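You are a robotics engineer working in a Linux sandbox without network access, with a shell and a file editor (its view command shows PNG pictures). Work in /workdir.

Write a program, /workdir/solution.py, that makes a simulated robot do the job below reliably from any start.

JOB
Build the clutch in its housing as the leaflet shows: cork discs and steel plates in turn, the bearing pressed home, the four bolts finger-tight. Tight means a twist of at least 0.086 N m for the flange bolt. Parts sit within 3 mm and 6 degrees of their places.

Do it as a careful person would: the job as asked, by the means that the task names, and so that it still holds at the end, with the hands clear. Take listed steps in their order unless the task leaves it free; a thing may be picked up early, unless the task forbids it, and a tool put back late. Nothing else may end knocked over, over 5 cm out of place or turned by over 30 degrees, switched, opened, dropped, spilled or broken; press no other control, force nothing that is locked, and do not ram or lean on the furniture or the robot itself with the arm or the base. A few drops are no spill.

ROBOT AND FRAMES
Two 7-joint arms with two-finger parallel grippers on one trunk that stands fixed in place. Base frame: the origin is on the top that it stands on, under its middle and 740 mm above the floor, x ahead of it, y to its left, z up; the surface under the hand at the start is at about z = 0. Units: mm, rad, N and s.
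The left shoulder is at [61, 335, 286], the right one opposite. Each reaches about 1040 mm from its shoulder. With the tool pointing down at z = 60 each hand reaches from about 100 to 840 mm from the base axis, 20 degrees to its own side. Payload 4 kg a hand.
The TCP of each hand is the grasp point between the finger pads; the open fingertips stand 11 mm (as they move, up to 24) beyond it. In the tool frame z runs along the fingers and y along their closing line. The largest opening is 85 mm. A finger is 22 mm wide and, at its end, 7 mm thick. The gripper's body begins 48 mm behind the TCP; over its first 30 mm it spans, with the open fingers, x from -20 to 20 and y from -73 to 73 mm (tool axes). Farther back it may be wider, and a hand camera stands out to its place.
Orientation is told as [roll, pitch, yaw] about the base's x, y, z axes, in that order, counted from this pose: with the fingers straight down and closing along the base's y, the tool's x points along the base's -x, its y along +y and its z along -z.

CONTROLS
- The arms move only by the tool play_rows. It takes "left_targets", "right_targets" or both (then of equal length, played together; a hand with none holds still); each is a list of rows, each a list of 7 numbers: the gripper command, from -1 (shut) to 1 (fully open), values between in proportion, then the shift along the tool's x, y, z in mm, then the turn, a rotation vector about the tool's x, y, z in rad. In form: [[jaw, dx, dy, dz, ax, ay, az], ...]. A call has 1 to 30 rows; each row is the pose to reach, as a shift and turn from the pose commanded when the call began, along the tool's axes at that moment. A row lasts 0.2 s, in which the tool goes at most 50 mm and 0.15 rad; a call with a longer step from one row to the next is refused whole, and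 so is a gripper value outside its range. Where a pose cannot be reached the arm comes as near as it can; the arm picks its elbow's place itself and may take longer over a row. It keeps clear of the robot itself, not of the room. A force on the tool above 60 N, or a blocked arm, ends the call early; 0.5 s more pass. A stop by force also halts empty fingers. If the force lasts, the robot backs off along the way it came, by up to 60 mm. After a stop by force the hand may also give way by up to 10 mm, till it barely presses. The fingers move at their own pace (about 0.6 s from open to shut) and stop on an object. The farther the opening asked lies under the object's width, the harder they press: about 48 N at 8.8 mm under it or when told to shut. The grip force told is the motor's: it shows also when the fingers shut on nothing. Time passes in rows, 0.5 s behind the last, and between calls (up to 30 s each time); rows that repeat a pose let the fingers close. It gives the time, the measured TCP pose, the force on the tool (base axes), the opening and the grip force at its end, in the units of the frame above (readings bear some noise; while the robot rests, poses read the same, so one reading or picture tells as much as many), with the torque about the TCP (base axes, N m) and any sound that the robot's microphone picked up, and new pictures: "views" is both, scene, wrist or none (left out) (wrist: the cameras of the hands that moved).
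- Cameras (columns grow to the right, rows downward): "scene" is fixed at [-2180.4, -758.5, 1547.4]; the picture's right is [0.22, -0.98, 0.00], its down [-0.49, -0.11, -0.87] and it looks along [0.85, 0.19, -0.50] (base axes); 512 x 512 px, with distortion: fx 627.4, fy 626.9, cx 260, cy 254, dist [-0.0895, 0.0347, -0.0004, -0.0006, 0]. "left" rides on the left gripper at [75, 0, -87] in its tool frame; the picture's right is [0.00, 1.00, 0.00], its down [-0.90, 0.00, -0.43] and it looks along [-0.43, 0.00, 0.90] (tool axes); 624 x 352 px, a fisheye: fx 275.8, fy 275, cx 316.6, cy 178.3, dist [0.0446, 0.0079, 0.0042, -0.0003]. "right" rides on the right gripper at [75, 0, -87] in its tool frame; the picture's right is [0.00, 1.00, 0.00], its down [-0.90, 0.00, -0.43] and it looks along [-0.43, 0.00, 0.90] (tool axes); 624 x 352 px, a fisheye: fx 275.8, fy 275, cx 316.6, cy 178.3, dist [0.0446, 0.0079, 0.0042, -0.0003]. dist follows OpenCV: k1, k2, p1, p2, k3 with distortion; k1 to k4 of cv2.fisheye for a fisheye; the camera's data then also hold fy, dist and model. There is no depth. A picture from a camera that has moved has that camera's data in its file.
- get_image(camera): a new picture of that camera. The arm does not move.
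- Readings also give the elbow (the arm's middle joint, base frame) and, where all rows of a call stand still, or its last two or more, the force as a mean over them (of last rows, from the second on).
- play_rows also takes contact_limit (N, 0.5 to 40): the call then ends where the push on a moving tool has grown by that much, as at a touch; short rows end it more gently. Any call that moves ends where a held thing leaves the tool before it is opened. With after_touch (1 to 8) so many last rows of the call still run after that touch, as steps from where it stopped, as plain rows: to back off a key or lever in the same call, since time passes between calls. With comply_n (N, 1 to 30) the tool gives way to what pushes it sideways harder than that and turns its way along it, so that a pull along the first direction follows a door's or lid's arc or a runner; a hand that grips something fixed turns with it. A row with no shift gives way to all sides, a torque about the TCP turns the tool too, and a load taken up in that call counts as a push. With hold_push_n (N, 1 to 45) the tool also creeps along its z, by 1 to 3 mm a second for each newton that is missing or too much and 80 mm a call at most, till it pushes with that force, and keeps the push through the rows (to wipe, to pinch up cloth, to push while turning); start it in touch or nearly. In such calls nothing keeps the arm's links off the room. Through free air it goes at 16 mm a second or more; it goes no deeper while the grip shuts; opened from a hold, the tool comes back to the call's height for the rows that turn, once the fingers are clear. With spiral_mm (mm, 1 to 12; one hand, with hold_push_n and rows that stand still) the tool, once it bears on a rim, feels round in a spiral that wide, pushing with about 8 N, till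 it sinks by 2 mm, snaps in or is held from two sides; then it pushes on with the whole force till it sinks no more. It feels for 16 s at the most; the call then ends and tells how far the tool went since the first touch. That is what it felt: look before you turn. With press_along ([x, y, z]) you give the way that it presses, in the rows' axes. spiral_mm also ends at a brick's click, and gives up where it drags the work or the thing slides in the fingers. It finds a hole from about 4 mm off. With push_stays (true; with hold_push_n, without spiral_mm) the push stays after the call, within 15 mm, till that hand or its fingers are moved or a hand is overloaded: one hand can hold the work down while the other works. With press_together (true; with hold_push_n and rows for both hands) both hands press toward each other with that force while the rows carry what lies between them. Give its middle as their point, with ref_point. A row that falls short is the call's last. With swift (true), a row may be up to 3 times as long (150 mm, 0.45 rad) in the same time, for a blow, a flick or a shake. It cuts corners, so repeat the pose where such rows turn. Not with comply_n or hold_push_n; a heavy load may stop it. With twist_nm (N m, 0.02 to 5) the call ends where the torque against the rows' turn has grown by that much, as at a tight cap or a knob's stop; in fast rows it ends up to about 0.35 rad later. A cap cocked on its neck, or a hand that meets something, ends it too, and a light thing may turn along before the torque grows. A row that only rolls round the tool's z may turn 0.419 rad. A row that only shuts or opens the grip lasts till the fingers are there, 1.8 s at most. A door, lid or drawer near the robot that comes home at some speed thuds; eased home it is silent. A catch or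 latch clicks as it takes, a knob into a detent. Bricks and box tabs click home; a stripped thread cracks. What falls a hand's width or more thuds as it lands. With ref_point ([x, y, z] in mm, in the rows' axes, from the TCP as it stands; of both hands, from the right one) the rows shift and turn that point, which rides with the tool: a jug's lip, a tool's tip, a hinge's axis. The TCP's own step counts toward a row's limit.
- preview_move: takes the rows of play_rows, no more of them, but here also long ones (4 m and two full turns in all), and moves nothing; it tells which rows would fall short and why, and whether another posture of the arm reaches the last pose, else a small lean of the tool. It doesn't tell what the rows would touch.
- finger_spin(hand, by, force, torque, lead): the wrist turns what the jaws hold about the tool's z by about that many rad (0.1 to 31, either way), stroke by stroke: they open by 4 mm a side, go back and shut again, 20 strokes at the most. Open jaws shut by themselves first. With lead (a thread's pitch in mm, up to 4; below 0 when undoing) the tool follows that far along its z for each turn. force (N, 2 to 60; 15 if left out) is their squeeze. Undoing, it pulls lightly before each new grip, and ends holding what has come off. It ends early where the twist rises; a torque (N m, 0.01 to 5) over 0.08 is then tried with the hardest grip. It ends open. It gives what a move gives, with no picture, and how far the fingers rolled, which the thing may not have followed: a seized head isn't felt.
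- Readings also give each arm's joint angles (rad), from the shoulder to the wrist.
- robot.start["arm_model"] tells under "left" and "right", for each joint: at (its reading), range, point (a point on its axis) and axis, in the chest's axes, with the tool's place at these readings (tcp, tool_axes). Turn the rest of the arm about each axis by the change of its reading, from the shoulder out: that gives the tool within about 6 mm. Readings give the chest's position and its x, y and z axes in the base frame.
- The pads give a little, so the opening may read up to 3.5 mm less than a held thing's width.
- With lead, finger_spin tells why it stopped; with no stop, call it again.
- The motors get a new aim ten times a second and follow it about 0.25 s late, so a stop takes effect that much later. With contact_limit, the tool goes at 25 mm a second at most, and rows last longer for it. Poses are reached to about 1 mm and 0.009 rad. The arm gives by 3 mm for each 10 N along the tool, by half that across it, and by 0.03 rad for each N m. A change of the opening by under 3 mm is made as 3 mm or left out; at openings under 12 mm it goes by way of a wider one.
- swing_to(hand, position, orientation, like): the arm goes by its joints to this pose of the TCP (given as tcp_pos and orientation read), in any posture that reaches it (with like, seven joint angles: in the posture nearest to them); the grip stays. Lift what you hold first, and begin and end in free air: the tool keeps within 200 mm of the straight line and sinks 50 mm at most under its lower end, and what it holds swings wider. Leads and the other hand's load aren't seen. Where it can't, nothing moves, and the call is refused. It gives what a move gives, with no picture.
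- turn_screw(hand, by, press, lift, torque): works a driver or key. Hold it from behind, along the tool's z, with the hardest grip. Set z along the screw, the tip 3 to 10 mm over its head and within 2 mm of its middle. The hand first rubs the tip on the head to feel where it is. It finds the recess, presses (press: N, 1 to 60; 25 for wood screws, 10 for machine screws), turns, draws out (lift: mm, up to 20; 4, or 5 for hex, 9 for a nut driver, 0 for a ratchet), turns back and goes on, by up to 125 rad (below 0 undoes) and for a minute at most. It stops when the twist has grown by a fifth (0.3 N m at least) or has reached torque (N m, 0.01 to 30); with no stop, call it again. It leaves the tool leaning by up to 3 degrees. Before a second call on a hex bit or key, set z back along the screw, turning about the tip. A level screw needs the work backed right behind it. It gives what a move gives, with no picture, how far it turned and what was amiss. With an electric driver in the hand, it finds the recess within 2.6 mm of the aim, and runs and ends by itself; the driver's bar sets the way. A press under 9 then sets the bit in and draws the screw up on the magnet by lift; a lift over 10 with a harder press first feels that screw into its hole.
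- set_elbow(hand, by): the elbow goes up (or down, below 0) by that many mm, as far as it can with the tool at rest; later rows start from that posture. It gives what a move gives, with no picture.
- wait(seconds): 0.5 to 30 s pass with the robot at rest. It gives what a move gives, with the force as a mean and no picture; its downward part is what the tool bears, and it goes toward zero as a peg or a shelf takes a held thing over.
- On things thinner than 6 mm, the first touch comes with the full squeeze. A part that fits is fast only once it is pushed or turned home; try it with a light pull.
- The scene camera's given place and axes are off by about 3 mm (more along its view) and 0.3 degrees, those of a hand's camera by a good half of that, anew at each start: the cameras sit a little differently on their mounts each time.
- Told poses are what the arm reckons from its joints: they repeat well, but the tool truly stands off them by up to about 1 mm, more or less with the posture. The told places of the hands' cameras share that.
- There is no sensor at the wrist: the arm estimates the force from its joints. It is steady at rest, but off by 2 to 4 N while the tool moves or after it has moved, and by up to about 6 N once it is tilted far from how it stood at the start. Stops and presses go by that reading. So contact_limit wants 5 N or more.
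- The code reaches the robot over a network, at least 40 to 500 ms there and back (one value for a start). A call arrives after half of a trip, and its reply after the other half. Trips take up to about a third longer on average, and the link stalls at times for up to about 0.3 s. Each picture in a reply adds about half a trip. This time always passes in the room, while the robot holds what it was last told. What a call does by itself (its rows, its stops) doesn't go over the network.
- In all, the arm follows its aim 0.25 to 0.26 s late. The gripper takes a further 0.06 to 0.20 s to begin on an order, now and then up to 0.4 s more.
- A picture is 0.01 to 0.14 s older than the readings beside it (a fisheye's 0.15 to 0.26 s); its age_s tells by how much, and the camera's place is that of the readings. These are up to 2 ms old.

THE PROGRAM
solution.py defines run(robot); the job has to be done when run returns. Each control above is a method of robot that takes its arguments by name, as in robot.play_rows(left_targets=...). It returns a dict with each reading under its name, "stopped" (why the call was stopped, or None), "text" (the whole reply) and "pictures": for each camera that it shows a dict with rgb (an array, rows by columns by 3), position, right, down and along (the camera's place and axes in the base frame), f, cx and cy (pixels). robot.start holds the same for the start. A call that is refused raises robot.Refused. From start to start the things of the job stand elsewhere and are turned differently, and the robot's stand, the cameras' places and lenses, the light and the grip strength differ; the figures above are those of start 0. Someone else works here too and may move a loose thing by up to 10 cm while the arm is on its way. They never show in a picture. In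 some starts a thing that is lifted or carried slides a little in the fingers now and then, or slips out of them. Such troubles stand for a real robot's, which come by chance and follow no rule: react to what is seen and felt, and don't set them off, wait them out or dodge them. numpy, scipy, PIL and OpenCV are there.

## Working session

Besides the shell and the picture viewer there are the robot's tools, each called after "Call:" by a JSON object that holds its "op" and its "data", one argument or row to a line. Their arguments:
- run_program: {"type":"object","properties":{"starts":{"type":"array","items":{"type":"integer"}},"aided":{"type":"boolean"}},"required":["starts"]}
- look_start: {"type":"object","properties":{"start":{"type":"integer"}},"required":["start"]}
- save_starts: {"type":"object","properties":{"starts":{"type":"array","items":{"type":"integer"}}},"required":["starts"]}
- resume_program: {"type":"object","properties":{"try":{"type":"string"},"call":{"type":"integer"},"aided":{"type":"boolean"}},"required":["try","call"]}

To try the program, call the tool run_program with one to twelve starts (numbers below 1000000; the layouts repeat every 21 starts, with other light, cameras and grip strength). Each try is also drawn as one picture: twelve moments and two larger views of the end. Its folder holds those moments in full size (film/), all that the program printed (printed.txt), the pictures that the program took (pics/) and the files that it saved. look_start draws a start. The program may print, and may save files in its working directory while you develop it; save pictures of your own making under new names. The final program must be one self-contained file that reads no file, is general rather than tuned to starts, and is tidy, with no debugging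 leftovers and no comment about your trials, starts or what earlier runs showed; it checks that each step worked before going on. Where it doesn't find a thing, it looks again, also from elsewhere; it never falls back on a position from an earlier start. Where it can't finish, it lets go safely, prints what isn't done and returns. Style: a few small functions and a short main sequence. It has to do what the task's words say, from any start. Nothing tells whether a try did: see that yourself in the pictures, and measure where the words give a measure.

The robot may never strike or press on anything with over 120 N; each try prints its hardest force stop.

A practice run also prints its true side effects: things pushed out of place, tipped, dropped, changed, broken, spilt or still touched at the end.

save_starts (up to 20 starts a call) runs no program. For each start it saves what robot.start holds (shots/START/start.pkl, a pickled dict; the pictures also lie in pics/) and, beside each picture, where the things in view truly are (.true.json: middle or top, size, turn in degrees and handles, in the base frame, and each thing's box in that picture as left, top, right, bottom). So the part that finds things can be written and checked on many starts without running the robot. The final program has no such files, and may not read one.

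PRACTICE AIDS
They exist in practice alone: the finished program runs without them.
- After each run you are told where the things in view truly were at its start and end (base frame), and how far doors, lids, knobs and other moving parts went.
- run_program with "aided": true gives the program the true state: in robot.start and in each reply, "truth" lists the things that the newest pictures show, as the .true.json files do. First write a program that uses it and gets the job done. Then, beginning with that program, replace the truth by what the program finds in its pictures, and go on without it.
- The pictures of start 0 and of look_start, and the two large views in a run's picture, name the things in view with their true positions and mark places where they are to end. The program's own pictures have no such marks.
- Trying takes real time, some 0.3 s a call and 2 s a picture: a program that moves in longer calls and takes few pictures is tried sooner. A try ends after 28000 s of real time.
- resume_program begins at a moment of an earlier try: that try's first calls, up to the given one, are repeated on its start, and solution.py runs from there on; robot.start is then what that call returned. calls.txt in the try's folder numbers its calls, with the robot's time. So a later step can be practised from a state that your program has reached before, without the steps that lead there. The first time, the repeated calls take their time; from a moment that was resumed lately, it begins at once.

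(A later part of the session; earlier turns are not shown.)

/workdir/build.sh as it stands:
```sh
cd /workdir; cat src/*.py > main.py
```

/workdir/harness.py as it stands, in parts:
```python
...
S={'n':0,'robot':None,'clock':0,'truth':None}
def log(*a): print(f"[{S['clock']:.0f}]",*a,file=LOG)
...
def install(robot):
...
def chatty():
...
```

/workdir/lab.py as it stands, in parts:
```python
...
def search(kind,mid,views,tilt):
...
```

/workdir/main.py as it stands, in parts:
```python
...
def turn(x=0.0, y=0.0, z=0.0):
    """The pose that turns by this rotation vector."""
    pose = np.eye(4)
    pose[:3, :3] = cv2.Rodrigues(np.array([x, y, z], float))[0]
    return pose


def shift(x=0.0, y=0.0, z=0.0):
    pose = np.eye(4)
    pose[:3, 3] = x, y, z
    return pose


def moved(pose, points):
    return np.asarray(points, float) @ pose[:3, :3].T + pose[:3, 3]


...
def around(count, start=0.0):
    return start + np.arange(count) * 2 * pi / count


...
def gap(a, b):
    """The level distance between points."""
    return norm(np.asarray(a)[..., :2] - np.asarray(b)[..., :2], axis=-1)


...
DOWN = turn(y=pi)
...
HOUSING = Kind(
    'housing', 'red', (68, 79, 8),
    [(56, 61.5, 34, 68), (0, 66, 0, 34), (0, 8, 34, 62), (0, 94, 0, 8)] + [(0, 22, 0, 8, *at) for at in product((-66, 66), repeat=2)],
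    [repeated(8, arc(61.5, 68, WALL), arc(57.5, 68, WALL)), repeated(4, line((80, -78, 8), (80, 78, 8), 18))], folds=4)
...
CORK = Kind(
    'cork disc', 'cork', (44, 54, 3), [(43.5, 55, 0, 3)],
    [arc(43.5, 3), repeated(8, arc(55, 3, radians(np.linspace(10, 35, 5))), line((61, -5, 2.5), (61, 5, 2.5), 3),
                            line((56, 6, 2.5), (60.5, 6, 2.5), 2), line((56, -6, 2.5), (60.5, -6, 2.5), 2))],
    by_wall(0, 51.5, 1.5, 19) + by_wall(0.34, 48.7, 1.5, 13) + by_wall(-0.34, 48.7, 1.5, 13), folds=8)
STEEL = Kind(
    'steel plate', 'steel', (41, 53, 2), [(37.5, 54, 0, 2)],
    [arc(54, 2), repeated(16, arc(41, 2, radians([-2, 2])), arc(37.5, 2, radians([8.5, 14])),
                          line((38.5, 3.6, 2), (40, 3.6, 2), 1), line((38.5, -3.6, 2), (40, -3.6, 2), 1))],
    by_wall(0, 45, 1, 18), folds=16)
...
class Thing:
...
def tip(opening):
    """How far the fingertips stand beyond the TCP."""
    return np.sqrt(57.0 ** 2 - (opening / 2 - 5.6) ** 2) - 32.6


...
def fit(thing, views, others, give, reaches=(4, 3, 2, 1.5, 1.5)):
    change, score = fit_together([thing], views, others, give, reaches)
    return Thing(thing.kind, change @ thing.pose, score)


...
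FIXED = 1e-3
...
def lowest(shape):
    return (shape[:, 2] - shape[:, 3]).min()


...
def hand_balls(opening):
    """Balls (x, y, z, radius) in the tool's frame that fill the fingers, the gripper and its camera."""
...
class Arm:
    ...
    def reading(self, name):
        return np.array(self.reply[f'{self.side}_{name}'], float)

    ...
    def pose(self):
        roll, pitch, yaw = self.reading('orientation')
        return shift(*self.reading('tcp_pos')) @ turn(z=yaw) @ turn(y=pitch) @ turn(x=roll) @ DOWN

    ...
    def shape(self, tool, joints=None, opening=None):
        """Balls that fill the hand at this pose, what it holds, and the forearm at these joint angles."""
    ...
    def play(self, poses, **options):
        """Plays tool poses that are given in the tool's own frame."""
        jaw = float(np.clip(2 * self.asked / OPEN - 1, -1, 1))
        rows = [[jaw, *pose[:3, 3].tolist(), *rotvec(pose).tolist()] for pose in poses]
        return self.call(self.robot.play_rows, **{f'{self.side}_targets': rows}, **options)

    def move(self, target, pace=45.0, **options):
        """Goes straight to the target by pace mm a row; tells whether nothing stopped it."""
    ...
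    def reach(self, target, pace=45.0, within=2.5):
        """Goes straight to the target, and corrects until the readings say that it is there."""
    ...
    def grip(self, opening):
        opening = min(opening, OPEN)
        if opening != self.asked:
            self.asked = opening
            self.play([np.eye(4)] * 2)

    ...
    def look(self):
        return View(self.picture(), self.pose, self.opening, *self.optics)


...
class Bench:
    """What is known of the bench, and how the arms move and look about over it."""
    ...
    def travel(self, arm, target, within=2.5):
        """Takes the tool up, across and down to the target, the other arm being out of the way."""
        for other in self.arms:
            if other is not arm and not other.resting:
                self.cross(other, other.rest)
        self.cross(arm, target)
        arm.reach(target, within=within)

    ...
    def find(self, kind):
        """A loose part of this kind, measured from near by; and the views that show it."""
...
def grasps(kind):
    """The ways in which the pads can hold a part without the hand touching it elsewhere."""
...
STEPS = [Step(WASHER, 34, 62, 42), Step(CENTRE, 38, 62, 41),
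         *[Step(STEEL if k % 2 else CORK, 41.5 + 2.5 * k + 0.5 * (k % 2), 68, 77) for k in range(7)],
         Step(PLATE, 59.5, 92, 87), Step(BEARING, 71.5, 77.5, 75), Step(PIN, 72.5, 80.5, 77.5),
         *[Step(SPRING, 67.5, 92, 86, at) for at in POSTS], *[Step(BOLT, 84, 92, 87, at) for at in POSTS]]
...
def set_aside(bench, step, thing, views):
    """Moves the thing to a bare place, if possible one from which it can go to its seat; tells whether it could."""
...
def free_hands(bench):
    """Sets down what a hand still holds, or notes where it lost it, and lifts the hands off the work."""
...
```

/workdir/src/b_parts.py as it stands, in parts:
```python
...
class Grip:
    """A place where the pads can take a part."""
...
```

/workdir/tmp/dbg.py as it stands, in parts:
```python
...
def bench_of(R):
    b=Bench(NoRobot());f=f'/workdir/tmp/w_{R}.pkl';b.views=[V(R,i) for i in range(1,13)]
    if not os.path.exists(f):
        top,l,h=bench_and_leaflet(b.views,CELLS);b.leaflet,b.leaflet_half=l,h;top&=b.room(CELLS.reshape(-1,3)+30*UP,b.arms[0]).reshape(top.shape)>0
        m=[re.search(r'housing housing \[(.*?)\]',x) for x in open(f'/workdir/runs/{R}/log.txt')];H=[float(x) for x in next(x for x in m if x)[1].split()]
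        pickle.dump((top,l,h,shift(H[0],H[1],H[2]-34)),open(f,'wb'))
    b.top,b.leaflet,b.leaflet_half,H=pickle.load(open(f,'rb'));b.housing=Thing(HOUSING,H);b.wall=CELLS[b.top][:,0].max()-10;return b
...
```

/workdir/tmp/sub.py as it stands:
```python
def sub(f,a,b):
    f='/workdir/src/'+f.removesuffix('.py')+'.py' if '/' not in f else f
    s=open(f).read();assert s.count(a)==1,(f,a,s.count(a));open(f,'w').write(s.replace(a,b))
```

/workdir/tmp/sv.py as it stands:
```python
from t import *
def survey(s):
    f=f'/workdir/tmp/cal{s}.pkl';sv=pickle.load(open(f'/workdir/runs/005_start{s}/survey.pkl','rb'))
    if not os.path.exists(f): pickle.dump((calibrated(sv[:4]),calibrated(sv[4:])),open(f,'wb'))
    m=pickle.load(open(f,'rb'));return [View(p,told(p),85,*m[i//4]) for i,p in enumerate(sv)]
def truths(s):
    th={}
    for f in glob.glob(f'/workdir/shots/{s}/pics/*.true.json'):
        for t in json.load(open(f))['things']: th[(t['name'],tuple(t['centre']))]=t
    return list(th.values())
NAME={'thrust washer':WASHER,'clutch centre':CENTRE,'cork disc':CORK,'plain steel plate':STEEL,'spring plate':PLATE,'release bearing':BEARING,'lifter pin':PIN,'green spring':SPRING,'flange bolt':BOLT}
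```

Call:
{"op": "run_program", "data": {
  "starts": [243,245,247,249,264,265,267,269,286,288,292,293],
  "aided": true
}}

```text
start 243: the program ran to its end; ended at 614 s after 414 calls; force stops 0; side effects: none; picture: runs/026_start243/film.png
truly, at the start (base frame, mm): thrust washer middle [418.0, 325.0, 18.0], turned -90.0 degrees; clutch centre middle [452.0, -103.0, 27.0], turned -82.0 degrees; cork disc middle [246.0, 65.0, 14.0], turned -78.0 degrees; plain steel plate middle [252.0, -257.0, 13.0], turned -84.0 degrees; cork disc middle [246.0, 215.0, 14.0], turned -60.0 degrees; plain steel plate middle [250.0, -407.0, 13.0], turned -70.0 degrees; cork disc middle [396.0, 65.0, 14.0], turned -42.0 degrees; plain steel plate middle [402.0, -258.0, 13.0], turned -56.0 degrees; cork disc middle [396.0, 215.0, 14.0], turned -24.0 degrees; spring plate middle [278.0, -300.0, 23.0], turned 161.0 degrees; lifter pin middle [532.0, -346.0, 9.0], turned -21.0 degrees; green spring middle [474.0, 373.0, 12.0], turned -178.0 degrees; green spring middle [311.0, 431.0, 12.0], turned 76.0 degrees; green spring middle [509.0, 252.0, 12.0], turned -82.0 degrees; green spring middle [322.0, 485.0, 12.0], turned 124.0 degrees; release bearing middle [532.0, -449.0, 5.0], turned -129.0 degrees
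truly, at the end (base frame, mm): clutch centre middle [276.0, -100.0, 65.0], turned -90.0 degrees; cork disc middle [246.0, 65.0, 14.0], turned -78.0 degrees; plain steel plate middle [252.0, -257.0, 13.0], turned -84.0 degrees; cork disc middle [246.0, 215.0, 14.0], turned -60.0 degrees; plain steel plate middle [250.0, -407.0, 13.0], turned -70.0 degrees; cork disc middle [396.0, 65.0, 14.0], turned -42.0 degrees; plain steel plate middle [638.0, 232.0, 1.0], turned -45.0 degrees; cork disc middle [276.0, -100.0, 44.0], turned 135.0 degrees; spring plate middle [278.0, -300.0, 23.0], turned 161.0 degrees; lifter pin middle [532.0, -346.0, 9.0], turned -21.0 degrees; release bearing middle [532.0, -449.0, 5.0], turned -129.0 degrees; flange bolt middle [260.0, -607.0, 10.0], turned -148.0 degrees; flange bolt middle [470.0, -483.0, 10.0], turned -134.0 degrees; flange bolt middle [81.0, -408.0, 10.0], turned -137.0 degrees; flange bolt middle [461.0, -572.0, 10.0], turned -153.0 degrees; disc rest middle [321.0, 138.0, 6.0], turned -90.0 degrees
Not done: steel plate, cork disc, steel plate.

start 245: the program ran to its end; ended at 602 s after 418 calls; force stops 0; side effects: none; picture: runs/026_start245/film.png
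truly, at the start (base frame, mm): thrust washer middle [418.0, 125.0, 18.0], turned -90.0 degrees; clutch centre middle [467.0, -311.0, 27.0], turned -86.0 degrees; cork disc middle [246.0, -135.0, 14.0], turned -78.0 degrees; plain steel plate middle [246.0, -465.0, 13.0], turned -83.0 degrees; cork disc middle [246.0, 15.0, 14.0], turned -60.0 degrees; plain steel plate middle [246.0, -615.0, 13.0], turned -69.0 degrees; cork disc middle [396.0, -135.0, 14.0], turned -42.0 degrees; plain steel plate middle [396.0, -465.0, 13.0], turned -55.0 degrees; cork disc middle [396.0, 15.0, 14.0], turned -24.0 degrees; spring plate middle [169.0, -501.0, 17.0], turned 128.0 degrees; lifter pin middle [479.0, -413.0, 9.0], turned 155.0 degrees; green spring middle [53.0, -67.0, 12.0], turned 0.0 degrees; green spring middle [530.0, 30.0, 12.0], turned -45.0 degrees; green spring middle [269.0, 208.0, 12.0], turned 137.0 degrees; green spring middle [31.0, 98.0, 12.0], turned 15.0 degrees; release bearing middle [269.0, -827.0, 5.0], turned -44.0 degrees
truly, at the end (base frame, mm): clutch centre middle [276.0, -300.0, 65.0], turned -91.0 degrees; cork disc middle [246.0, -135.0, 14.0], turned -78.0 degrees; plain steel plate middle [246.0, -465.0, 13.0], turned -83.0 degrees; cork disc middle [246.0, 15.0, 14.0], turned -60.0 degrees; plain steel plate middle [569.0, 141.0, 1.0], turned -98.0 degrees; cork disc middle [396.0, -135.0, 14.0], turned -42.0 degrees; plain steel plate middle [396.0, -465.0, 13.0], turned -55.0 degrees; cork disc middle [276.0, -300.0, 44.0], turned 45.0 degrees; spring plate middle [168.0, -501.0, 17.0], turned 128.0 degrees; lifter pin middle [479.0, -413.0, 9.0], turned 155.0 degrees; green spring middle [53.0, -67.0, 12.0], turned 0.0 degrees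; green spring middle [530.0, 30.0, 12.0], turned -45.0 degrees; green spring middle [269.0, 208.0, 12.0], turned 137.0 degrees; green spring middle [31.0, 98.0, 12.0], turned 15.0 degrees; release bearing middle [269.0, -827.0, 5.0], turned -44.0 degrees; flange bolt middle [483.0, -645.0, 10.0], turned -153.0 degrees
Not done: steel plate, cork disc, steel plate.

start 247: the program ran to its end; ended at 682 s after 428 calls; force stops 0; side effects: none; picture: runs/026_start247/film.png
truly, at the start (base frame, mm): thrust washer middle [418.0, 325.0, 18.0], turned -90.0 degrees; clutch centre middle [428.0, -109.0, 27.0], turned -72.0 degrees; cork disc middle [246.0, 65.0, 14.0], turned -78.0 degrees; plain steel plate middle [266.0, -265.0, 13.0], turned -84.0 degrees; cork disc middle [246.0, 215.0, 14.0], turned -60.0 degrees; plain steel plate middle [264.0, -415.0, 13.0], turned -70.0 degrees; cork disc middle [396.0, 65.0, 14.0], turned -42.0 degrees; plain steel plate middle [416.0, -268.0, 13.0], turned -56.0 degrees; cork disc middle [396.0, 215.0, 14.0], turned -24.0 degrees; spring plate middle [283.0, -322.0, 23.0], turned -167.0 degrees; lifter pin middle [443.0, -325.0, 21.0], turned 152.0 degrees; green spring middle [627.0, 204.0, 12.0], turned -153.0 degrees; green spring middle [283.0, 381.0, 12.0], turned 88.0 degrees; green spring middle [515.0, 314.0, 12.0], turned -146.0 degrees; green spring middle [275.0, 334.0, 20.0], turned 162.0 degrees; release bearing middle [466.0, -587.0, 5.0], turned -11.0 degrees
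truly, at the end (base frame, mm): clutch centre middle [276.0, -100.0, 65.0], turned -88.0 degrees; cork disc middle [246.0, 65.0, 14.0], turned -78.0 degrees; plain steel plate middle [266.0, -265.0, 13.0], turned -84.0 degrees; cork disc middle [246.0, 215.0, 14.0], turned -60.0 degrees; plain steel plate middle [264.0, -415.0, 13.0], turned -70.0 degrees; cork disc middle [396.0, 65.0, 14.0], turned -42.0 degrees; plain steel plate middle [658.0, 99.0, 1.0], turned -45.0 degrees; cork disc middle [276.0, -100.0, 44.0], turned 90.0 degrees; spring plate middle [283.0, -322.0, 23.0], turned -167.0 degrees; lifter pin middle [443.0, -325.0, 21.0], turned 152.0 degrees; green spring middle [627.0, 204.0, 12.0], turned -153.0 degrees; green spring middle [283.0, 381.0, 12.0], turned 88.0 degrees; green spring middle [515.0, 314.0, 12.0], turned -146.0 degrees; green spring middle [275.0, 334.0, 20.0], turned 162.0 degrees; release bearing middle [466.0, -587.0, 5.0], turned -11.0 degrees; flange bolt middle [313.0, -620.0, 10.0], turned 115.0 degrees
Not done: steel plate, cork disc, steel plate.

start 249: the program ran to its end; ended at 752 s after 423 calls; force stops 0; side effects: none; picture: runs/026_start249/film.png
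truly, at the start (base frame, mm): thrust washer middle [424.0, 278.0, 18.0], turned -93.0 degrees; clutch centre middle [391.0, -152.0, 27.0], turned 174.0 degrees; cork disc middle [196.0, 15.0, 14.0], turned -78.0 degrees; plain steel plate middle [196.0, -315.0, 13.0], turned -83.0 degrees; cork disc middle [196.0, 165.0, 14.0], turned -60.0 degrees; plain steel plate middle [196.0, -465.0, 13.0], turned -69.0 degrees; cork disc middle [346.0, 15.0, 14.0], turned -42.0 degrees; plain steel plate middle [345.0, -315.0, 13.0], turned -55.0 degrees; cork disc middle [346.0, 165.0, 14.0], turned -24.0 degrees; spring plate middle [419.0, -336.0, 18.0], turned -134.0 degrees; lifter pin middle [496.0, -546.0, 9.0], turned -89.0 degrees; green spring middle [383.0, 382.0, 12.0], turned -162.0 degrees; green spring middle [227.0, 413.0, 12.0], turned -95.0 degrees; green spring middle [7.0, 124.0, 12.0], turned -90.0 degrees; green spring middle [199.0, 354.0, 12.0], turned 117.0 degrees; release bearing middle [93.0, -409.0, 5.0], turned -4.0 degrees
truly, at the end (base frame, mm): clutch centre middle [226.0, -150.0, 65.0], turned 92.0 degrees; cork disc middle [196.0, 15.0, 14.0], turned -78.0 degrees; plain steel plate middle [-23.0, -118.0, 1.0], turned 180.0 degrees; plain steel plate middle [196.0, -465.0, 13.0], turned -69.0 degrees; cork disc middle [346.0, 15.0, 14.0], turned -42.0 degrees; cork disc middle [226.0, -150.0, 44.0], turned -44.0 degrees; spring plate middle [419.0, -336.0, 18.0], turned -134.0 degrees; lifter pin middle [496.0, -546.0, 9.0], turned -89.0 degrees; release bearing middle [93.0, -409.0, 5.0], turned -4.0 degrees; flange bolt middle [18.0, -653.0, 10.0], turned -156.0 degrees; flange bolt middle [215.0, -637.0, 10.0], turned 152.0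 degrees; flange bolt middle [93.0, -236.0, 10.0], turned -116.0 degrees; flange bolt middle [457.0, -704.0, 10.0], turned -31.0 degrees; disc rest middle [271.0, 88.0, 6.0], turned -90.0 degrees; bolt board middle [256.0, -575.0, 10.0], turned 0.0 degrees; plate rest middle [271.0, -388.0, 6.0], turned -90.0 degrees
Not done: steel plate, cork disc, steel plate.

start 264: the program ran to its end; ended at 505 s after 238 calls; force stops 0; side effects: none; picture: runs/026_start264/film.png
truly, at the start (base frame, mm): thrust washer middle [418.0, 325.0, 18.0], turned -90.0 degrees; clutch centre middle [452.0, -103.0, 27.0], turned -82.0 degrees; cork disc middle [246.0, 65.0, 14.0], turned -78.0 degrees; plain steel plate middle [252.0, -257.0, 13.0], turned -84.0 degrees; cork disc middle [246.0, 215.0, 14.0], turned -60.0 degrees; plain steel plate middle [250.0, -407.0, 13.0], turned -70.0 degrees; cork disc middle [396.0, 65.0, 14.0], turned -42.0 degrees; plain steel plate middle [402.0, -258.0, 13.0], turned -56.0 degrees; cork disc middle [396.0, 215.0, 14.0], turned -24.0 degrees; spring plate middle [278.0, -300.0, 23.0], turned 161.0 degrees; lifter pin middle [532.0, -346.0, 9.0], turned -21.0 degrees; green spring middle [474.0, 373.0, 12.0], turned -178.0 degrees; green spring middle [311.0, 431.0, 12.0], turned 76.0 degrees; green spring middle [509.0, 252.0, 12.0], turned -82.0 degrees; green spring middle [322.0, 485.0, 12.0], turned 124.0 degrees; release bearing middle [532.0, -449.0, 5.0], turned -129.0 degrees
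truly, at the end (base frame, mm): thrust washer middle [293.0, -72.0, 36.0], turned 178.0 degrees; clutch centre middle [452.0, -103.0, 27.0], turned -82.0 degrees; cork disc middle [246.0, 65.0, 14.0], turned -78.0 degrees; plain steel plate middle [252.0, -257.0, 13.0], turned -84.0 degrees; cork disc middle [246.0, 215.0, 14.0], turned -60.0 degrees; plain steel plate middle [250.0, -407.0, 13.0], turned -70.0 degrees; cork disc middle [396.0, 65.0, 14.0], turned -42.0 degrees; plain steel plate middle [402.0, -258.0, 13.0], turned -56.0 degrees; cork disc middle [396.0, 215.0, 14.0], turned -24.0 degrees; spring plate middle [536.0, 166.0, 9.0], turned -120.0 degrees; lifter pin middle [532.0, -346.0, 9.0], turned -21.0 degrees; green spring middle [474.0, 373.0, 12.0], turned -178.0 degrees; green spring middle [311.0, 431.0, 12.0], turned 76.0 degrees; green spring middle [509.0, 252.0, 12.0], turned -82.0 degrees; green spring middle [322.0, 485.0, 12.0], turned 124.0 degrees; release bearing middle [532.0, -449.0, 5.0], turned -129.0 degrees
Not done: thrust washer, clutch centre, cork disc, steel plate, cork disc, steel plate, cork disc, steel plate, cork disc, spring plate.

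start 265: the program ran to its end; ended at 504 s after 247 calls; force stops 0; side effects: none; picture: runs/026_start265/film.png
truly, at the start (base frame, mm): thrust washer middle [418.0, 425.0, 18.0], turned -90.0 degrees; clutch centre middle [484.0, 0.0, 27.0], turned -81.0 degrees; cork disc middle [246.0, 165.0, 14.0], turned -78.0 degrees; plain steel plate middle [271.0, -163.0, 13.0], turned -84.0 degrees; cork disc middle [246.0, 315.0, 14.0], turned -60.0 degrees; plain steel plate middle [269.0, -313.0, 13.0], turned -70.0 degrees; cork disc middle [396.0, 165.0, 14.0], turned -42.0 degrees; plain steel plate middle [421.0, -165.0, 13.0], turned -56.0 degrees; cork disc middle [396.0, 315.0, 14.0], turned -24.0 degrees; spring plate middle [292.0, -225.0, 23.0], turned -55.0 degrees; lifter pin middle [570.0, -250.0, 9.0], turned 70.0 degrees; green spring middle [262.0, 480.0, 12.0], turned 19.0 degrees; green spring middle [226.0, 541.0, 12.0], turned 88.0 degrees; green spring middle [180.0, 469.0, 12.0], turned -68.0 degrees; green spring middle [515.0, 269.0, 12.0], turned -133.0 degrees; release bearing middle [540.0, -441.0, 5.0], turned -6.0 degrees
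truly, at the end (base frame, mm): 
Not done: thrust washer, clutch centre, cork disc, steel plate, cork disc, steel plate, cork disc, steel plate, cork disc, spring plate.

start 267: the program ran to its end; ended at 1901 s after 827 calls; force stops 0; side effects: none; picture: runs/026_start267/film.png
truly, at the start (base frame, mm): thrust washer middle [418.0, 225.0, 18.0], turned -90.0 degrees; clutch centre middle [424.0, -199.0, 27.0], turned -81.0 degrees; cork disc middle [246.0, -35.0, 14.0], turned -78.0 degrees; plain steel plate middle [246.0, -365.0, 13.0], turned -83.0 degrees; cork disc middle [246.0, 115.0, 14.0], turned -60.0 degrees; plain steel plate middle [246.0, -515.0, 13.0], turned -69.0 degrees; cork disc middle [396.0, -35.0, 14.0], turned -42.0 degrees; plain steel plate middle [396.0, -365.0, 13.0], turned -55.0 degrees; cork disc middle [396.0, 115.0, 14.0], turned -24.0 degrees; spring plate middle [251.0, -722.0, 9.0], turned -83.0 degrees; lifter pin middle [459.0, -530.0, 9.0], turned -142.0 degrees; green spring middle [517.0, 183.0, 12.0], turned -140.0 degrees; green spring middle [285.0, 354.0, 12.0], turned -122.0 degrees; green spring middle [107.0, 140.0, 12.0], turned 5.0 degrees; release bearing middle [345.0, -686.0, 5.0], turned 30.0 degrees; flange bolt middle [457.0, -706.0, 10.0], turned -27.0 degrees
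truly, at the end (base frame, mm): thrust washer middle [276.0, -200.0, 36.0], turned -68.0 degrees; clutch centre middle [388.0, -126.0, 34.0], turned 19.0 degrees; cork disc middle [255.0, -20.0, 14.0], turned -76.0 degrees; plain steel plate middle [246.0, -365.0, 13.0], turned -83.0 degrees; cork disc middle [249.0, 130.0, 14.0], turned -57.0 degrees; plain steel plate middle [246.0, -515.0, 13.0], turned -69.0 degrees; cork disc middle [405.0, -14.0, 14.0], turned -40.0 degrees; plain steel plate middle [396.0, -365.0, 13.0], turned -55.0 degrees; cork disc middle [399.0, 136.0, 14.0], turned -22.0 degrees; spring plate middle [251.0, -722.0, 9.0], turned -83.0 degrees; green spring middle [285.0, 354.0, 12.0], turned -122.0 degrees; leaflet middle [639.0, -231.0, 133.0], turned -88.0 degrees; disc rest middle [328.0, 60.0, 6.0], turned -87.0 degrees; plate rest middle [321.0, -438.0, 6.0], turned -90.0 degrees

start 269: the program ran to its end; ended at 1434 s after 969 calls; force stops 0; side effects: none; picture: runs/026_start269/film.png
truly, at the start (base frame, mm): thrust washer middle [418.0, 425.0, 18.0], turned -90.0 degrees; clutch centre middle [438.0, 8.0, 27.0], turned -88.0 degrees; cork disc middle [246.0, 165.0, 14.0], turned -78.0 degrees; plain steel plate middle [276.0, -159.0, 13.0], turned -83.0 degrees; cork disc middle [246.0, 315.0, 14.0], turned -60.0 degrees; plain steel plate middle [276.0, -309.0, 13.0], turned -69.0 degrees; cork disc middle [396.0, 165.0, 14.0], turned -42.0 degrees; plain steel plate middle [426.0, -159.0, 13.0], turned -55.0 degrees; cork disc middle [396.0, 315.0, 14.0], turned -24.0 degrees; spring plate middle [242.0, -129.0, 22.0], turned 29.0 degrees; lifter pin middle [527.0, -207.0, 9.0], turned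 -147.0 degrees; green spring middle [65.0, 439.0, 12.0], turned 84.0 degrees; green spring middle [170.0, 525.0, 12.0], turned -136.0 degrees; green spring middle [339.0, 527.0, 12.0], turned -137.0 degrees; green spring middle [548.0, 282.0, 12.0], turned -123.0 degrees; release bearing middle [527.0, -108.0, 5.0], turned 178.0 degrees
truly, at the end (base frame, mm): clutch centre middle [276.0, 0.0, 65.0], turned -90.0 degrees; cork disc middle [276.0, 0.0, 54.0], turned -90.0 degrees; cork disc middle [277.0, 0.0, 59.0], turned -135.0 degrees; spring plate middle [276.0, 1.0, 70.0], turned 0.0 degrees; green spring middle [65.0, 439.0, 12.0], turned 84.0 degrees; green spring middle [170.0, 525.0, 12.0], turned -136.0 degrees; green spring middle [339.0, 527.0, 12.0], turned -137.0 degrees; green spring middle [548.0, 282.0, 12.0], turned -123.0 degrees; flange bolt middle [355.0, -532.0, 10.0], turned -146.0 degrees; flange bolt middle [4.0, -217.0, 10.0], turned -52.0 degrees; flange bolt middle [109.0, -248.0, 10.0], turned -162.0 degrees; plate rest middle [351.0, -232.0, 6.0], turned -90.0 degrees; disc rest middle [321.0, 238.0, 6.0], turned -90.0 degrees; bolt board middle [306.0, -425.0, 10.0], turned 0.0 degrees; leaflet middle [674.0, 14.0, 133.0], turned -92.0 degrees
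The clutch is built.

start 286: the program ran to its end; ended at 1901 s after 1033 calls; force stops 0; side effects: none; picture: runs/026_start286/film.png
truly, at the start (base frame, mm): thrust washer middle [418.0, 425.0, 18.0], turned -90.0 degrees; clutch centre middle [484.0, 0.0, 27.0], turned -81.0 degrees; cork disc middle [246.0, 165.0, 14.0], turned -78.0 degrees; plain steel plate middle [271.0, -163.0, 13.0], turned -84.0 degrees; cork disc middle [246.0, 315.0, 14.0], turned -60.0 degrees; plain steel plate middle [269.0, -313.0, 13.0], turned -70.0 degrees; cork disc middle [396.0, 165.0, 14.0], turned -42.0 degrees; plain steel plate middle [421.0, -165.0, 13.0], turned -56.0 degrees; cork disc middle [396.0, 315.0, 14.0], turned -24.0 degrees; spring plate middle [292.0, -225.0, 23.0], turned -55.0 degrees; lifter pin middle [570.0, -250.0, 9.0], turned 70.0 degrees; green spring middle [262.0, 480.0, 12.0], turned 19.0 degrees; green spring middle [226.0, 541.0, 12.0], turned 88.0 degrees; green spring middle [180.0, 469.0, 12.0], turned -68.0 degrees; green spring middle [515.0, 269.0, 12.0], turned -133.0 degrees; release bearing middle [540.0, -441.0, 5.0], turned -6.0 degrees
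truly, at the end (base frame, mm): thrust washer middle [418.0, 425.0, 18.0], turned -90.0 degrees; clutch centre middle [276.0, 0.0, 65.0], turned -88.0 degrees; cork disc middle [246.0, 165.0, 14.0], turned -78.0 degrees; plain steel plate middle [271.0, -163.0, 13.0], turned -84.0 degrees; cork disc middle [246.0, 315.0, 14.0], turned -60.0 degrees; plain steel plate middle [269.0, -313.0, 13.0], turned -70.0 degrees; cork disc middle [396.0, 165.0, 14.0], turned -42.0 degrees; plain steel plate middle [421.0, -165.0, 13.0], turned -56.0 degrees; cork disc middle [396.0, 315.0, 14.0], turned -24.0 degrees; spring plate middle [346.0, 60.0, 45.0], turned 126.0 degrees; lifter pin middle [570.0, -250.0, 9.0], turned 70.0 degrees; green spring middle [262.0, 480.0, 12.0], turned 19.0 degrees; green spring middle [226.0, 541.0, 12.0], turned 88.0 degrees; green spring middle [180.0, 469.0, 12.0], turned -68.0 degrees; green spring middle [515.0, 269.0, 12.0], turned -133.0 degrees; release bearing middle [540.0, -441.0, 5.0], turned -6.0 degrees

start 288: the program ran to its end; ended at 1804 s after 1027 calls; force stops 0; side effects: none; picture: runs/026_start288/film.png
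truly, at the start (base frame, mm): thrust washer middle [418.0, 225.0, 18.0], turned -90.0 degrees; clutch centre middle [424.0, -199.0, 27.0], turned -81.0 degrees; cork disc middle [246.0, -35.0, 14.0], turned -78.0 degrees; plain steel plate middle [246.0, -365.0, 13.0], turned -83.0 degrees; cork disc middle [246.0, 115.0, 14.0], turned -60.0 degrees; plain steel plate middle [246.0, -515.0, 13.0], turned -69.0 degrees; cork disc middle [396.0, -35.0, 14.0], turned -42.0 degrees; plain steel plate middle [396.0, -365.0, 13.0], turned -55.0 degrees; cork disc middle [396.0, 115.0, 14.0], turned -24.0 degrees; spring plate middle [251.0, -722.0, 9.0], turned -83.0 degrees; lifter pin middle [459.0, -530.0, 9.0], turned -142.0 degrees; green spring middle [517.0, 183.0, 12.0], turned -140.0 degrees; green spring middle [43.0, 74.0, 12.0], turned -170.0 degrees; green spring middle [285.0, 354.0, 12.0], turned -122.0 degrees; green spring middle [107.0, 140.0, 12.0], turned 5.0 degrees; release bearing middle [345.0, -686.0, 5.0], turned 30.0 degrees
truly, at the end (base frame, mm): thrust washer middle [418.0, 225.0, 18.0], turned -90.0 degrees; clutch centre middle [276.0, -200.0, 65.0], turned -89.0 degrees; cork disc middle [246.0, -35.0, 14.0], turned -78.0 degrees; plain steel plate middle [246.0, -365.0, 13.0], turned -83.0 degrees; cork disc middle [246.0, 115.0, 14.0], turned -60.0 degrees; plain steel plate middle [246.0, -515.0, 13.0], turned -69.0 degrees; cork disc middle [396.0, -35.0, 14.0], turned -42.0 degrees; plain steel plate middle [396.0, -365.0, 13.0], turned -55.0 degrees; cork disc middle [396.0, 115.0, 14.0], turned -24.0 degrees; spring plate middle [276.0, -200.0, 69.0], turned -89.0 degrees; lifter pin middle [276.0, -200.0, 80.0], turned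 -84.0 degrees; green spring middle [293.0, -217.0, 80.0], turned 148.0 degrees; green spring middle [258.0, -183.0, 80.0], turned 109.0 degrees; green spring middle [292.0, -182.0, 80.0], turned -117.0 degrees; green spring middle [259.0, -217.0, 80.0], turned -63.0 degrees; release bearing middle [276.0, -200.0, 75.0], turned 6.0 degrees
The clutch is built.

start 292: the program ran to its end; ended at 1900 s after 1031 calls; force stops 0; side effects: none; picture: runs/026_start292/film.png
truly, at the start (base frame, mm): thrust washer middle [418.0, 225.0, 18.0], turned -90.0 degrees; clutch centre middle [411.0, -199.0, 27.0], turned 89.0 degrees; cork disc middle [246.0, -35.0, 14.0], turned -78.0 degrees; plain steel plate middle [244.0, -361.0, 13.0], turned -88.0 degrees; cork disc middle [246.0, 115.0, 14.0], turned -60.0 degrees; plain steel plate middle [230.0, -510.0, 13.0], turned -74.0 degrees; cork disc middle [396.0, -35.0, 14.0], turned -42.0 degrees; plain steel plate middle [394.0, -375.0, 13.0], turned -60.0 degrees; cork disc middle [396.0, 115.0, 14.0], turned -24.0 degrees; spring plate middle [297.0, -408.0, 23.0], turned 99.0 degrees; lifter pin middle [103.0, -497.0, 9.0], turned -39.0 degrees; green spring middle [569.0, 207.0, 12.0], turned 151.0 degrees; green spring middle [165.0, 266.0, 12.0], turned -166.0 degrees; green spring middle [205.0, 329.0, 12.0], turned 144.0 degrees; green spring middle [325.0, 294.0, 12.0], turned -8.0 degrees; release bearing middle [236.0, -697.0, 5.0], turned -126.0 degrees
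truly, at the end (base frame, mm): clutch centre middle [276.0, -200.0, 65.0], turned 91.0 degrees; cork disc middle [246.0, -35.0, 14.0], turned -78.0 degrees; plain steel plate middle [244.0, -361.0, 13.0], turned -88.0 degrees; cork disc middle [246.0, 115.0, 14.0], turned -60.0 degrees; plain steel plate middle [230.0, -510.0, 13.0], turned -74.0 degrees; cork disc middle [396.0, -35.0, 14.0], turned -42.0 degrees; plain steel plate middle [394.0, -375.0, 13.0], turned -60.0 degrees; cork disc middle [396.0, 115.0, 14.0], turned -24.0 degrees; spring plate middle [276.0, -199.0, 69.0], turned 1.0 degrees; lifter pin middle [276.0, -200.0, 80.0], turned 80.0 degrees; green spring middle [259.0, -182.0, 80.0], turned 116.0 degrees; green spring middle [271.0, -235.0, 76.0], turned 49.0 degrees; green spring middle [259.0, -217.0, 80.0], turned 61.0 degrees; green spring middle [293.0, -182.0, 80.0], turned -163.0 degrees; flange bolt middle [375.0, -720.0, 10.0], turned -96.0 degrees; flange bolt middle [96.0, -630.0, 10.0], turned -164.0 degrees

start 293: the program ran to its end; ended at 920 s after 550 calls; force stops 0; side effects: none; picture: runs/026_start293/film.png
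truly, at the start (base frame, mm): thrust washer middle [465.0, 251.0, 18.0], turned -87.0 degrees; clutch centre middle [467.0, -196.0, 27.0], turned 97.0 degrees; cork disc middle [246.0, -35.0, 14.0], turned -78.0 degrees; plain steel plate middle [246.0, -365.0, 13.0], turned -83.0 degrees; cork disc middle [246.0, 115.0, 14.0], turned -60.0 degrees; plain steel plate middle [246.0, -515.0, 13.0], turned -69.0 degrees; cork disc middle [396.0, -35.0, 14.0], turned -42.0 degrees; plain steel plate middle [396.0, -365.0, 13.0], turned -55.0 degrees; cork disc middle [396.0, 115.0, 14.0], turned -24.0 degrees; spring plate middle [378.0, -386.0, 23.0], turned 67.0 degrees; lifter pin middle [169.0, -713.0, 9.0], turned 176.0 degrees; green spring middle [120.0, 256.0, 12.0], turned -134.0 degrees; green spring middle [368.0, 338.0, 12.0], turned -157.0 degrees; green spring middle [24.0, 114.0, 12.0], turned 57.0 degrees; green spring middle [521.0, 43.0, 12.0], turned -85.0 degrees; release bearing middle [497.0, -588.0, 5.0], turned 153.0 degrees
truly, at the end (base frame, mm): thrust washer middle [465.0, 251.0, 18.0], turned -87.0 degrees; clutch centre middle [276.0, -200.0, 65.0], turned 91.0 degrees; cork disc middle [246.0, -35.0, 14.0], turned -78.0 degrees; plain steel plate middle [246.0, -365.0, 13.0], turned -83.0 degrees; cork disc middle [246.0, 115.0, 14.0], turned -60.0 degrees; plain steel plate middle [246.0, -515.0, 13.0], turned -69.0 degrees; cork disc middle [396.0, -35.0, 14.0], turned -42.0 degrees; plain steel plate middle [396.0, -365.0, 13.0], turned -55.0 degrees; cork disc middle [396.0, 115.0, 14.0], turned -24.0 degrees; spring plate middle [276.0, -200.0, 69.0], turned 1.0 degrees; lifter pin middle [276.0, -200.0, 80.0], turned -36.0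 degrees; green spring middle [293.0, -184.0, 95.0], turned 111.0 degrees; green spring middle [277.0, -171.0, 76.0], turned -115.0 degrees; green spring middle [24.0, 114.0, 12.0], turned 57.0 degrees; green spring middle [521.0, 43.0, 12.0], turned -85.0 degrees; release bearing middle [276.0, -200.0, 75.0], turned -162.0 degrees
Not done: spring, spring, spring, spring, flange bolt, flange bolt.
```

```bash
cd /workdir; for s in 243 245 249; do echo "-- $s"; ./lg 026_start$s 0 9999 '' 200 | grep -v 'load v\|clutch v\|===\|PRINT' | awk '/recognise steel/{f=1} f' | head -13 | cut -c1-165; done
```

```text
-- 243
[413] recognise steel plate [402. -258. 14.] [52, 53, 54] steel plate [401.9 -258.6 12. ] lean 0.7 yaw 11.9 s0.83 TRUE [402.0, -258.0, 13.0] yaw -56.0 tilt 0 2.3s
[413] set aside steel plate [401.9 -258.6 12. ] lean 0.7 yaw 11.9 s0.83
[413] plan left w18 o30 tip6.3 tilt1>tilt0 end[638. 226. 6.] c0.8 0.7s
[413] plan left w18 o30 tip-0.5 tilt0>tilt0 end[276.3 -99.4 68.8] c2.7 0.1s
[435] picked v 55 w 16.9
[446] let go at steel plate [637.1 226.5 6.6] lean 0.2 yaw 89.8 s0.00 F [0.7 -1.7 -0.6]
[448] put down [638. 226. 6.]
[463] recognise steel plate [637. 227. 14.] [57, 58, 59] steel plate [637.4 226.3 1. ] lean 0.0 yaw -0.2 s0.85 TRUE [637.0, 226.0, 1.0] yaw -45.0 tilt 0 3.0s
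[463] plan left w18 o30 tip-0.5 tilt0>tilt0 end[276.3 -99.4 68.8] c2.7 0.3s
[478] TROUBLE in pick_up the fingers missed the steel plate
[492] recognise steel plate [637. 226. 1.] [61, 62, 63] steel plate [637.5 226.5 1. ] lean 0.0 yaw -0.2 s0.86 TRUE [637.0, 227.0, 1.0] yaw -45.0 tilt 0 2.2s
[492] plan left w18 o30 tip-0.5 tilt0>tilt0 end[276.3 -99.4 68.8] c2.7 0.3s
[511] TROUBLE in pick_up the fingers missed the steel plate
-- 245
[402] recognise steel plate [246. -614. 14.] [52, 53, 54] steel plate [246.5 -614.8 13. ] lean 0.0 yaw -1.4 s0.81 TRUE [246.0, -615.0, 13.0] yaw -69.0 tilt 0 2.9s
[402] set aside steel plate [246.5 -614.8 13. ] lean 0.0 yaw -1.4 s0.81
[402] plan right w18 o30 tip8.0 tilt0>tilt0 end[572. 152. 6.] c1.5 1.1s
[402] plan right w18 o30 tip-0.5 tilt0>tilt0 end[276.5 -300. 68.9] c3.9 0.2s
[421] picked v 55 w 16.8
[435] let go at steel plate [571.2 151.7 6.7] lean 0.2 yaw -120.1 s0.00 F [1.5 -0.6 0.6]
[438] put down [572. 152. 6.]
[451] recognise steel plate [571. 152. 14.] [57, 58, 59] steel plate [571.2 153. 1. ] lean 0.0 yaw 14.8 s0.84 TRUE [571.0, 153.0, 1.0] yaw -98.0 tilt 0 2.5s
[451] plan right w18 o30 tip-0.5 tilt0>tilt0 end[276.5 -300. 68.9] c3.6 0.3s
[473] TROUBLE in pick_up the fingers missed the steel plate
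[488] recognise steel plate [571. 153. 1.] [61, 62, 63] steel plate [571.6 152.7 1. ] lean 0.0 yaw 14.5 s0.88 TRUE [571.0, 153.0, 1.0] yaw -98.0 tilt 0 2.2s
[488] plan right w18 o30 tip-0.5 tilt0>tilt0 end[276.5 -300. 68.9] c3.5 0.3s
[508] TROUBLE in pick_up the fingers missed the steel plate
-- 249
[480] recognise steel plate [194. -314. 14.] [52, 53, 54] steel plate [195.2 -315.5 13.6] lean 0.0 yaw 6.9 s0.90 TRUE [196.0, -315.0, 13.0] yaw -83.0 tilt 0 2.4s
[480] set aside steel plate [195.2 -315.5 13.6] lean 0.0 yaw 6.9 s0.90
[480] plan left w18 o30 tip8.6 tilt0>tilt0 end[46. -136. 6.] c1.0 1.0s
[480] plan left w18 o30 tip-0.5 tilt0>tilt0 end[224.9 -149.3 69.6] c2.7 0.1s
[508] picked v 55 w 16.7
[528] let go at steel plate [46.2 -135.4 6.5] lean 0.2 yaw -0.1 s0.00 F [0.5 0. 0.9]
[532] put down [46. -136. 6.]
[552] recognise steel plate [46. -135. 14.] [57, 58, 59] steel plate [45.7 -135.6 1.3] lean 0.0 yaw -0.1 s0.87 TRUE [47.0, -135.0, 1.0] yaw 180.0 tilt 0 2.3s
[552] plan left w18 o30 tip-0.2 tilt0>tilt0 end[224.9 -149.3 69.6] c2.8 0.3s
[570] TROUBLE in pick_up the fingers missed the steel plate
[589] recognise steel plate [46. -136. 1.] [61, 62, 63] steel plate [46.5 -137.3 1.1] lean 0.0 yaw -0.2 s0.87 TRUE [48.0, -137.0, 1.0] yaw 180.0 tilt 0 3.2s
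[589] plan left w18 o30 tip-0.4 tilt0>tilt0 end[224.9 -149.3 69.6] c2.8 0.3s
[608] TROUBLE in pick_up the fingers missed the steel plate
```

```bash
cd /workdir; grep -E ' 46[0-9]\.[0-9] s' runs/026_start243/calls.txt | head -8; cat > xp.py <<'E'
from harness import *
from main import *
import glob
sys.path.insert(0,'/workdir/tmp')
def setup(robot,R):
    install(robot);S['cap']=1e9
    b=Bench(robot)
    for f in sorted(glob.glob(f'/workdir/runs/{R}/v*.pkl'))[12:]:
        e=pickle.load(open(f,'rb'))
        if e['optics'] is not None: b.arms[e['side']!='left'].optics=e['optics']
    import re
    m=[re.search(r'housing housing \[(.*?)\]',x) for x in open(f'/workdir/runs/{R}/log.txt')];H=[float(x) for x in next(x for x in m if x)[1].split()]
    b.housing=Thing(HOUSING,shift(H[0],H[1],H[2]-34));b.leaflet=shift(900);b.wall=900
    for a in b.arms: a.asked=round(a.opening)
    return b
def true_thing(arm,kind,name,near):
    arm.look();c=min([x for x in S['truth'] if name in x['name']],key=lambda x:gap(x['centre'],near))
    return Thing(kind,shift(*c['centre'])@turn(z=radians(c['yaw']))@shift(z=-kind.height/2)),c
E
cat > solution.py <<'E'
import sys,os;sys.path.insert(0,'/workdir')
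from xp import *
def attempt(b,arm,name,dz,asked,pitch=0,roll=0,r=45,op=30):
    t,c=true_thing(arm,STEEL,'steel',S['near']);S['near']=t.middle
    ang=min(around(16),key=lambda a:-(t.pose@turn(z=a))[0,0]*-1)
    def tl(t): return t.pose@turn(z=ang)@shift(r,0,0)@turn(z=pi/2)@turn(y=-radians(pitch))@turn(x=radians(roll))@DOWN@shift(z=-tip(18))
    arm.grip(op);b.travel(arm,shift(z=28)@tl(t));t=fit(t,[arm.look()],[],(1.5,1.5,.01,FIXED,FIXED,.05),(3,2,1.5,1.5))
    tool=tl(t);tool=shift(z=-lowest(arm.shape(tool,None,op))-.5)@tool
    arm.reach(shift(z=6)@tool,8,within=.3);f0=arm.reading('force')[2]
    arm.move(shift(z=-1.5)@tool,1);arm.play([np.eye(4)]*2);f1=arm.reading('force')[2]-f0;z1=arm.pose[2,3]-tool[2,3]
    arm.play([inv(arm.pose)@shift(z=dz)@arm.pose]*3);f2=arm.reading('force')[2]-f0;z2=arm.pose[2,3]-tool[2,3]
    arm.grip(asked);arm.play([np.eye(4)]*2);w=arm.opening;f3=arm.reading('force')[2]-f0;g=arm.reading('grip_force')
    p=arm.pose;arm.move(shift(z=20)@p,4);w2=arm.opening;_,c2=true_thing(arm,STEEL,'steel',S['near'])
    if c2['centre'][2]>3: arm.move(shift(z=2)@p,4)
    arm.grip(op);arm.move(shift(z=40)@p,10)
    log('X',name,dz,asked,pitch,roll,f'press z{z1:.1f} F{f1:.1f}; then z{z2:.1f} F{f2:.1f}; shut w{w} F{f3:.1f} g{g}; lifted w{w2}',c2['centre'],c2['tilt'])
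@guarded
def run(robot):
    b=setup(robot,'026_start243');arm=b.arms[0];S['near']=[637,226,0]
    for a in ((0,0),(0,15),(1.0,15),(1.6,15),(2.2,15),(1.6,0),(1.0,15,20),(1.0,15,40),(1.0,0,40),(1.0,15,0,5),(1.0,15,0,-5)):
        attempt(b,arm,'pinch',*a)
E
```

```text
300 460.3 s play_rows
301 461.8 s play_rows
302 462.8 s play_rows
303 462.9 s get_image
304 467.9 s play_rows
305 468.9 s play_rows
```

Call:
{"op": "resume_program", "data": {
  "try": "026_start243",
  "call": 303,
  "aided": true
}}

```text
start 243: the program ran to its end; ended at 691 s after 197 calls; force stops 0; side effects: none; picture: runs/027_start243/film.png
truly, at the start (base frame, mm): thrust washer middle [418.0, 325.0, 18.0], turned -90.0 degrees; clutch centre middle [452.0, -103.0, 27.0], turned -82.0 degrees; cork disc middle [246.0, 65.0, 14.0], turned -78.0 degrees; plain steel plate middle [252.0, -257.0, 13.0], turned -84.0 degrees; cork disc middle [246.0, 215.0, 14.0], turned -60.0 degrees; plain steel plate middle [250.0, -407.0, 13.0], turned -70.0 degrees; cork disc middle [396.0, 65.0, 14.0], turned -42.0 degrees; plain steel plate middle [402.0, -258.0, 13.0], turned -56.0 degrees; cork disc middle [396.0, 215.0, 14.0], turned -24.0 degrees; spring plate middle [278.0, -300.0, 23.0], turned 161.0 degrees; lifter pin middle [532.0, -346.0, 9.0], turned -21.0 degrees; green spring middle [474.0, 373.0, 12.0], turned -178.0 degrees; green spring middle [311.0, 431.0, 12.0], turned 76.0 degrees; green spring middle [509.0, 252.0, 12.0], turned -82.0 degrees; green spring middle [322.0, 485.0, 12.0], turned 124.0 degrees; release bearing middle [532.0, -449.0, 5.0], turned -129.0 degrees
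truly, at the end (base frame, mm): clutch centre middle [276.0, -100.0, 65.0], turned -90.0 degrees; cork disc middle [246.0, 65.0, 14.0], turned -78.0 degrees; plain steel plate middle [252.0, -257.0, 13.0], turned -84.0 degrees; cork disc middle [246.0, 215.0, 14.0], turned -60.0 degrees; plain steel plate middle [250.0, -407.0, 13.0], turned -70.0 degrees; cork disc middle [396.0, 65.0, 14.0], turned -42.0 degrees; plain steel plate middle [640.0, 225.0, 1.0], turned -44.0 degrees; cork disc middle [276.0, -100.0, 44.0], turned 135.0 degrees; spring plate middle [278.0, -300.0, 23.0], turned 161.0 degrees; lifter pin middle [532.0, -346.0, 9.0], turned -21.0 degrees; green spring middle [474.0, 373.0, 12.0], turned -178.0 degrees; green spring middle [509.0, 252.0, 12.0], turned -82.0 degrees; release bearing middle [532.0, -449.0, 5.0], turned -129.0 degrees; flange bolt middle [260.0, -607.0, 10.0], turned -148.0 degrees; flange bolt middle [470.0, -483.0, 10.0], turned -134.0 degrees; flange bolt middle [81.0, -408.0, 10.0], turned -137.0 degrees
```

```bash
cd /workdir; ls runs | tail -2; ./lg '027*' 0 9999 '' 20
```

```text
026_start293
027_start243
## 027_start243
[486] ! left stopped in row 3 (left hand): the held thing left the tool [] p [591.4 226.2 31. ] F [1.3 -1.8 -1.1] w 0.0
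[486] ! left stopped in row 3 (left hand): the held thing left the tool [] p [591.4 226.2 31. ] F [1.3 -1.8 -1.1] w 0.0
[489] X pinch 0 0 0 0 press z-0.1 F4.2; then z-0.1 F4.3; shut w0.0 F6.3 g44.0; lifted w0.0 [638.0, 226.0, 1.0] 0
[509] X pinch 0 15 0 0 press z-0.2 F2.6; then z-0.2 F2.6; shut w14.8 F5.9 g0.4; lifted w14.8 [638.0, 226.0, 1.0] 0
[527] X pinch 1.0 15 0 0 press z-0.1 F4.1; then z-0.1 F2.9; shut w15.1 F4.8 g0.9; lifted w14.8 [638.0, 226.0, 1.0] 0
[547] X pinch 1.6 15 0 0 press z-0.0 F3.1; then z-0.0 F1.0; shut w14.8 F5.3 g0.3; lifted w14.8 [638.0, 226.0, 1.0] 0
[567] X pinch 2.2 15 0 0 press z0.2 F3.1; then z0.9 F0.6; shut w14.8 F2.4 g0.4; lifted w14.8 [639.0, 226.0, 1.0] 0
[581] ! left stopped in row 3 (left hand): the held thing left the tool [] p [593.9 226.8 31.6] F [1.1 -2.3 -1.2] w 0.0
[581] ! left stopped in row 3 (left hand): the held thing left the tool [] p [593.9 226.8 31.6] F [1.1 -2.3 -1.2] w 0.0
[584] X pinch 1.6 0 0 0 press z-0.0 F3.1; then z-0.0 F0.9; shut w0.0 F3.5 g43.8; lifted w0.0 [640.0, 226.0, 1.0] 0
[607] X pinch 1.0 15 20 0 press z-0.2 F4.1; then z-0.2 F2.6; shut w16.1 F4.1 g15.4; lifted w16.1 [639.0, 226.0, 19.0] 0
[627] X pinch 1.0 15 40 0 press z-0.2 F3.0; then z-0.2 F0.9; shut w16.1 F2.6 g3.0; lifted w15.1 [641.0, 225.0, 1.0] 0
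[649] X pinch 1.0 0 40 0 press z-0.1 F3.4; then z-0.1 F3.5; shut w16.1 F3.5 g53.9; lifted w16.1 [639.0, 225.0, 20.0] 0
[670] X pinch 1.0 15 0 5 press z-0.3 F3.0; then z-0.3 F0.7; shut w14.8 F3.0 g0.1; lifted w14.8 [641.0, 225.0, 1.0] 0
[691] X pinch 1.0 15 0 -5 press z-0.1 F5.0; then z-0.1 F3.1; shut w15.1 F3.6 g0.1; lifted w14.8 [640.0, 225.0, 1.0] 0
```

```bash
cd /workdir/tmp; cat > e.py <<'E'
from sub import sub
sub('b_parts','''    """Grips on a ring's wall, with the camera on either side; both corners of a pad reach past the ring."""
    return [Grip(turn(z=angle) @ shift(radius, 0, z) @ turn(z=side), width,
                 z + 11 * abs(np.tan(radians(pitch))) + np.array([3.5, 2, 0]), 0.03 * abs(pitch), (pitch,), (0,))
            for side, pitch in product((pi / 2, -pi / 2), range(-18, 19, 6))]
''','''    """Grips on a ring's wall, with the camera on either side.

    Both corners of a pad reach past the ring. Where it lies on something flat, only one corner can catch it.
    """
    frames = [turn(z=angle) @ shift(radius, 0, z) @ turn(z=side) for side in (pi / 2, -pi / 2)]
    whole = [Grip(frame, width, z + 11 * abs(np.tan(radians(pitch))) + np.array([3.5, 2]), 0.03 * abs(pitch),
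                  (pitch,), (0,)) for frame, pitch in product(frames, range(-18, 19, 6))]
    return whole + [Grip(frame, width, (z - 0.6,), 1.5, (20 * sign,), (9 * sign,)) for frame, sign in product(frames, (1, -1))]
''')
sub('g_plan','0.2 * rank ** 3','0.2 * rank')
E
python3 e.py; cd ..; sh build.sh; cat >> xp.py <<'E'
def full(robot,R):
    import dbg
    b=setup(robot,R);o=dbg.bench_of(R)
    b.views,b.top,b.leaflet,b.leaflet_half,b.wall=o.views,o.top,o.leaflet,o.leaflet_half,o.wall
    return b
E
cat > solution.py <<'E'
import sys,os;sys.path.insert(0,'/workdir')
from xp import *
chatty()
@guarded
def run(robot):
    b=full(robot,'026_start243');b.leads[STEEL]=[np.array([637,226,1.])]
    for st,n in ((STEPS[3],6),(STEPS[4],5)):
        for k in range(n):
            try:
                t,v=b.find(st.kind);b.put_aside=b.put_aside[-2:];M.set_aside(b,st,t,v)
            except Trouble as e: M.free_hands(b)
E
cd tmp; python3 -c "
from v import *
for k in (STEEL,CORK):
  for g in grasps(k):
    if g.cost>1.4: print(round(lowest(np.c_[moved(g.tool,hand_balls(round(g.width))[:,:3]),hand_balls(round(g.width))[:,3]]),2),end=' ')
"; cat t.py | head
```

```text
-0.56 -0.56 -0.56 -0.56 -0.53 -0.53 -0.53 -0.53 -0.53 -0.53 -0.53 -0.53 -0.53 -0.53 -0.53 -0.53 import sys;sys.path.insert(0,'/workdir')
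from main import *
import pickle,glob,os,json,time
np.set_printoptions(precision=2,suppress=True,linewidth=200)
def L(d,k): return pickle.load(open(f'{d}/{k}.pkl','rb'))['pic']
def told(p):
    T=np.eye(4);T[:3]=np.array([p[k] for k in ('right','down','along','position')]).T;T[:3,:3]=Rotation.from_matrix(T[:3,:3]).as_matrix();return T@inv(MOUNT)
def save(n,im): cv2.imwrite(n,np.ascontiguousarray(np.clip(im,0,255).astype('u1')[...,::-1]))
def grid(ims,n):
    ims=list(ims)
```

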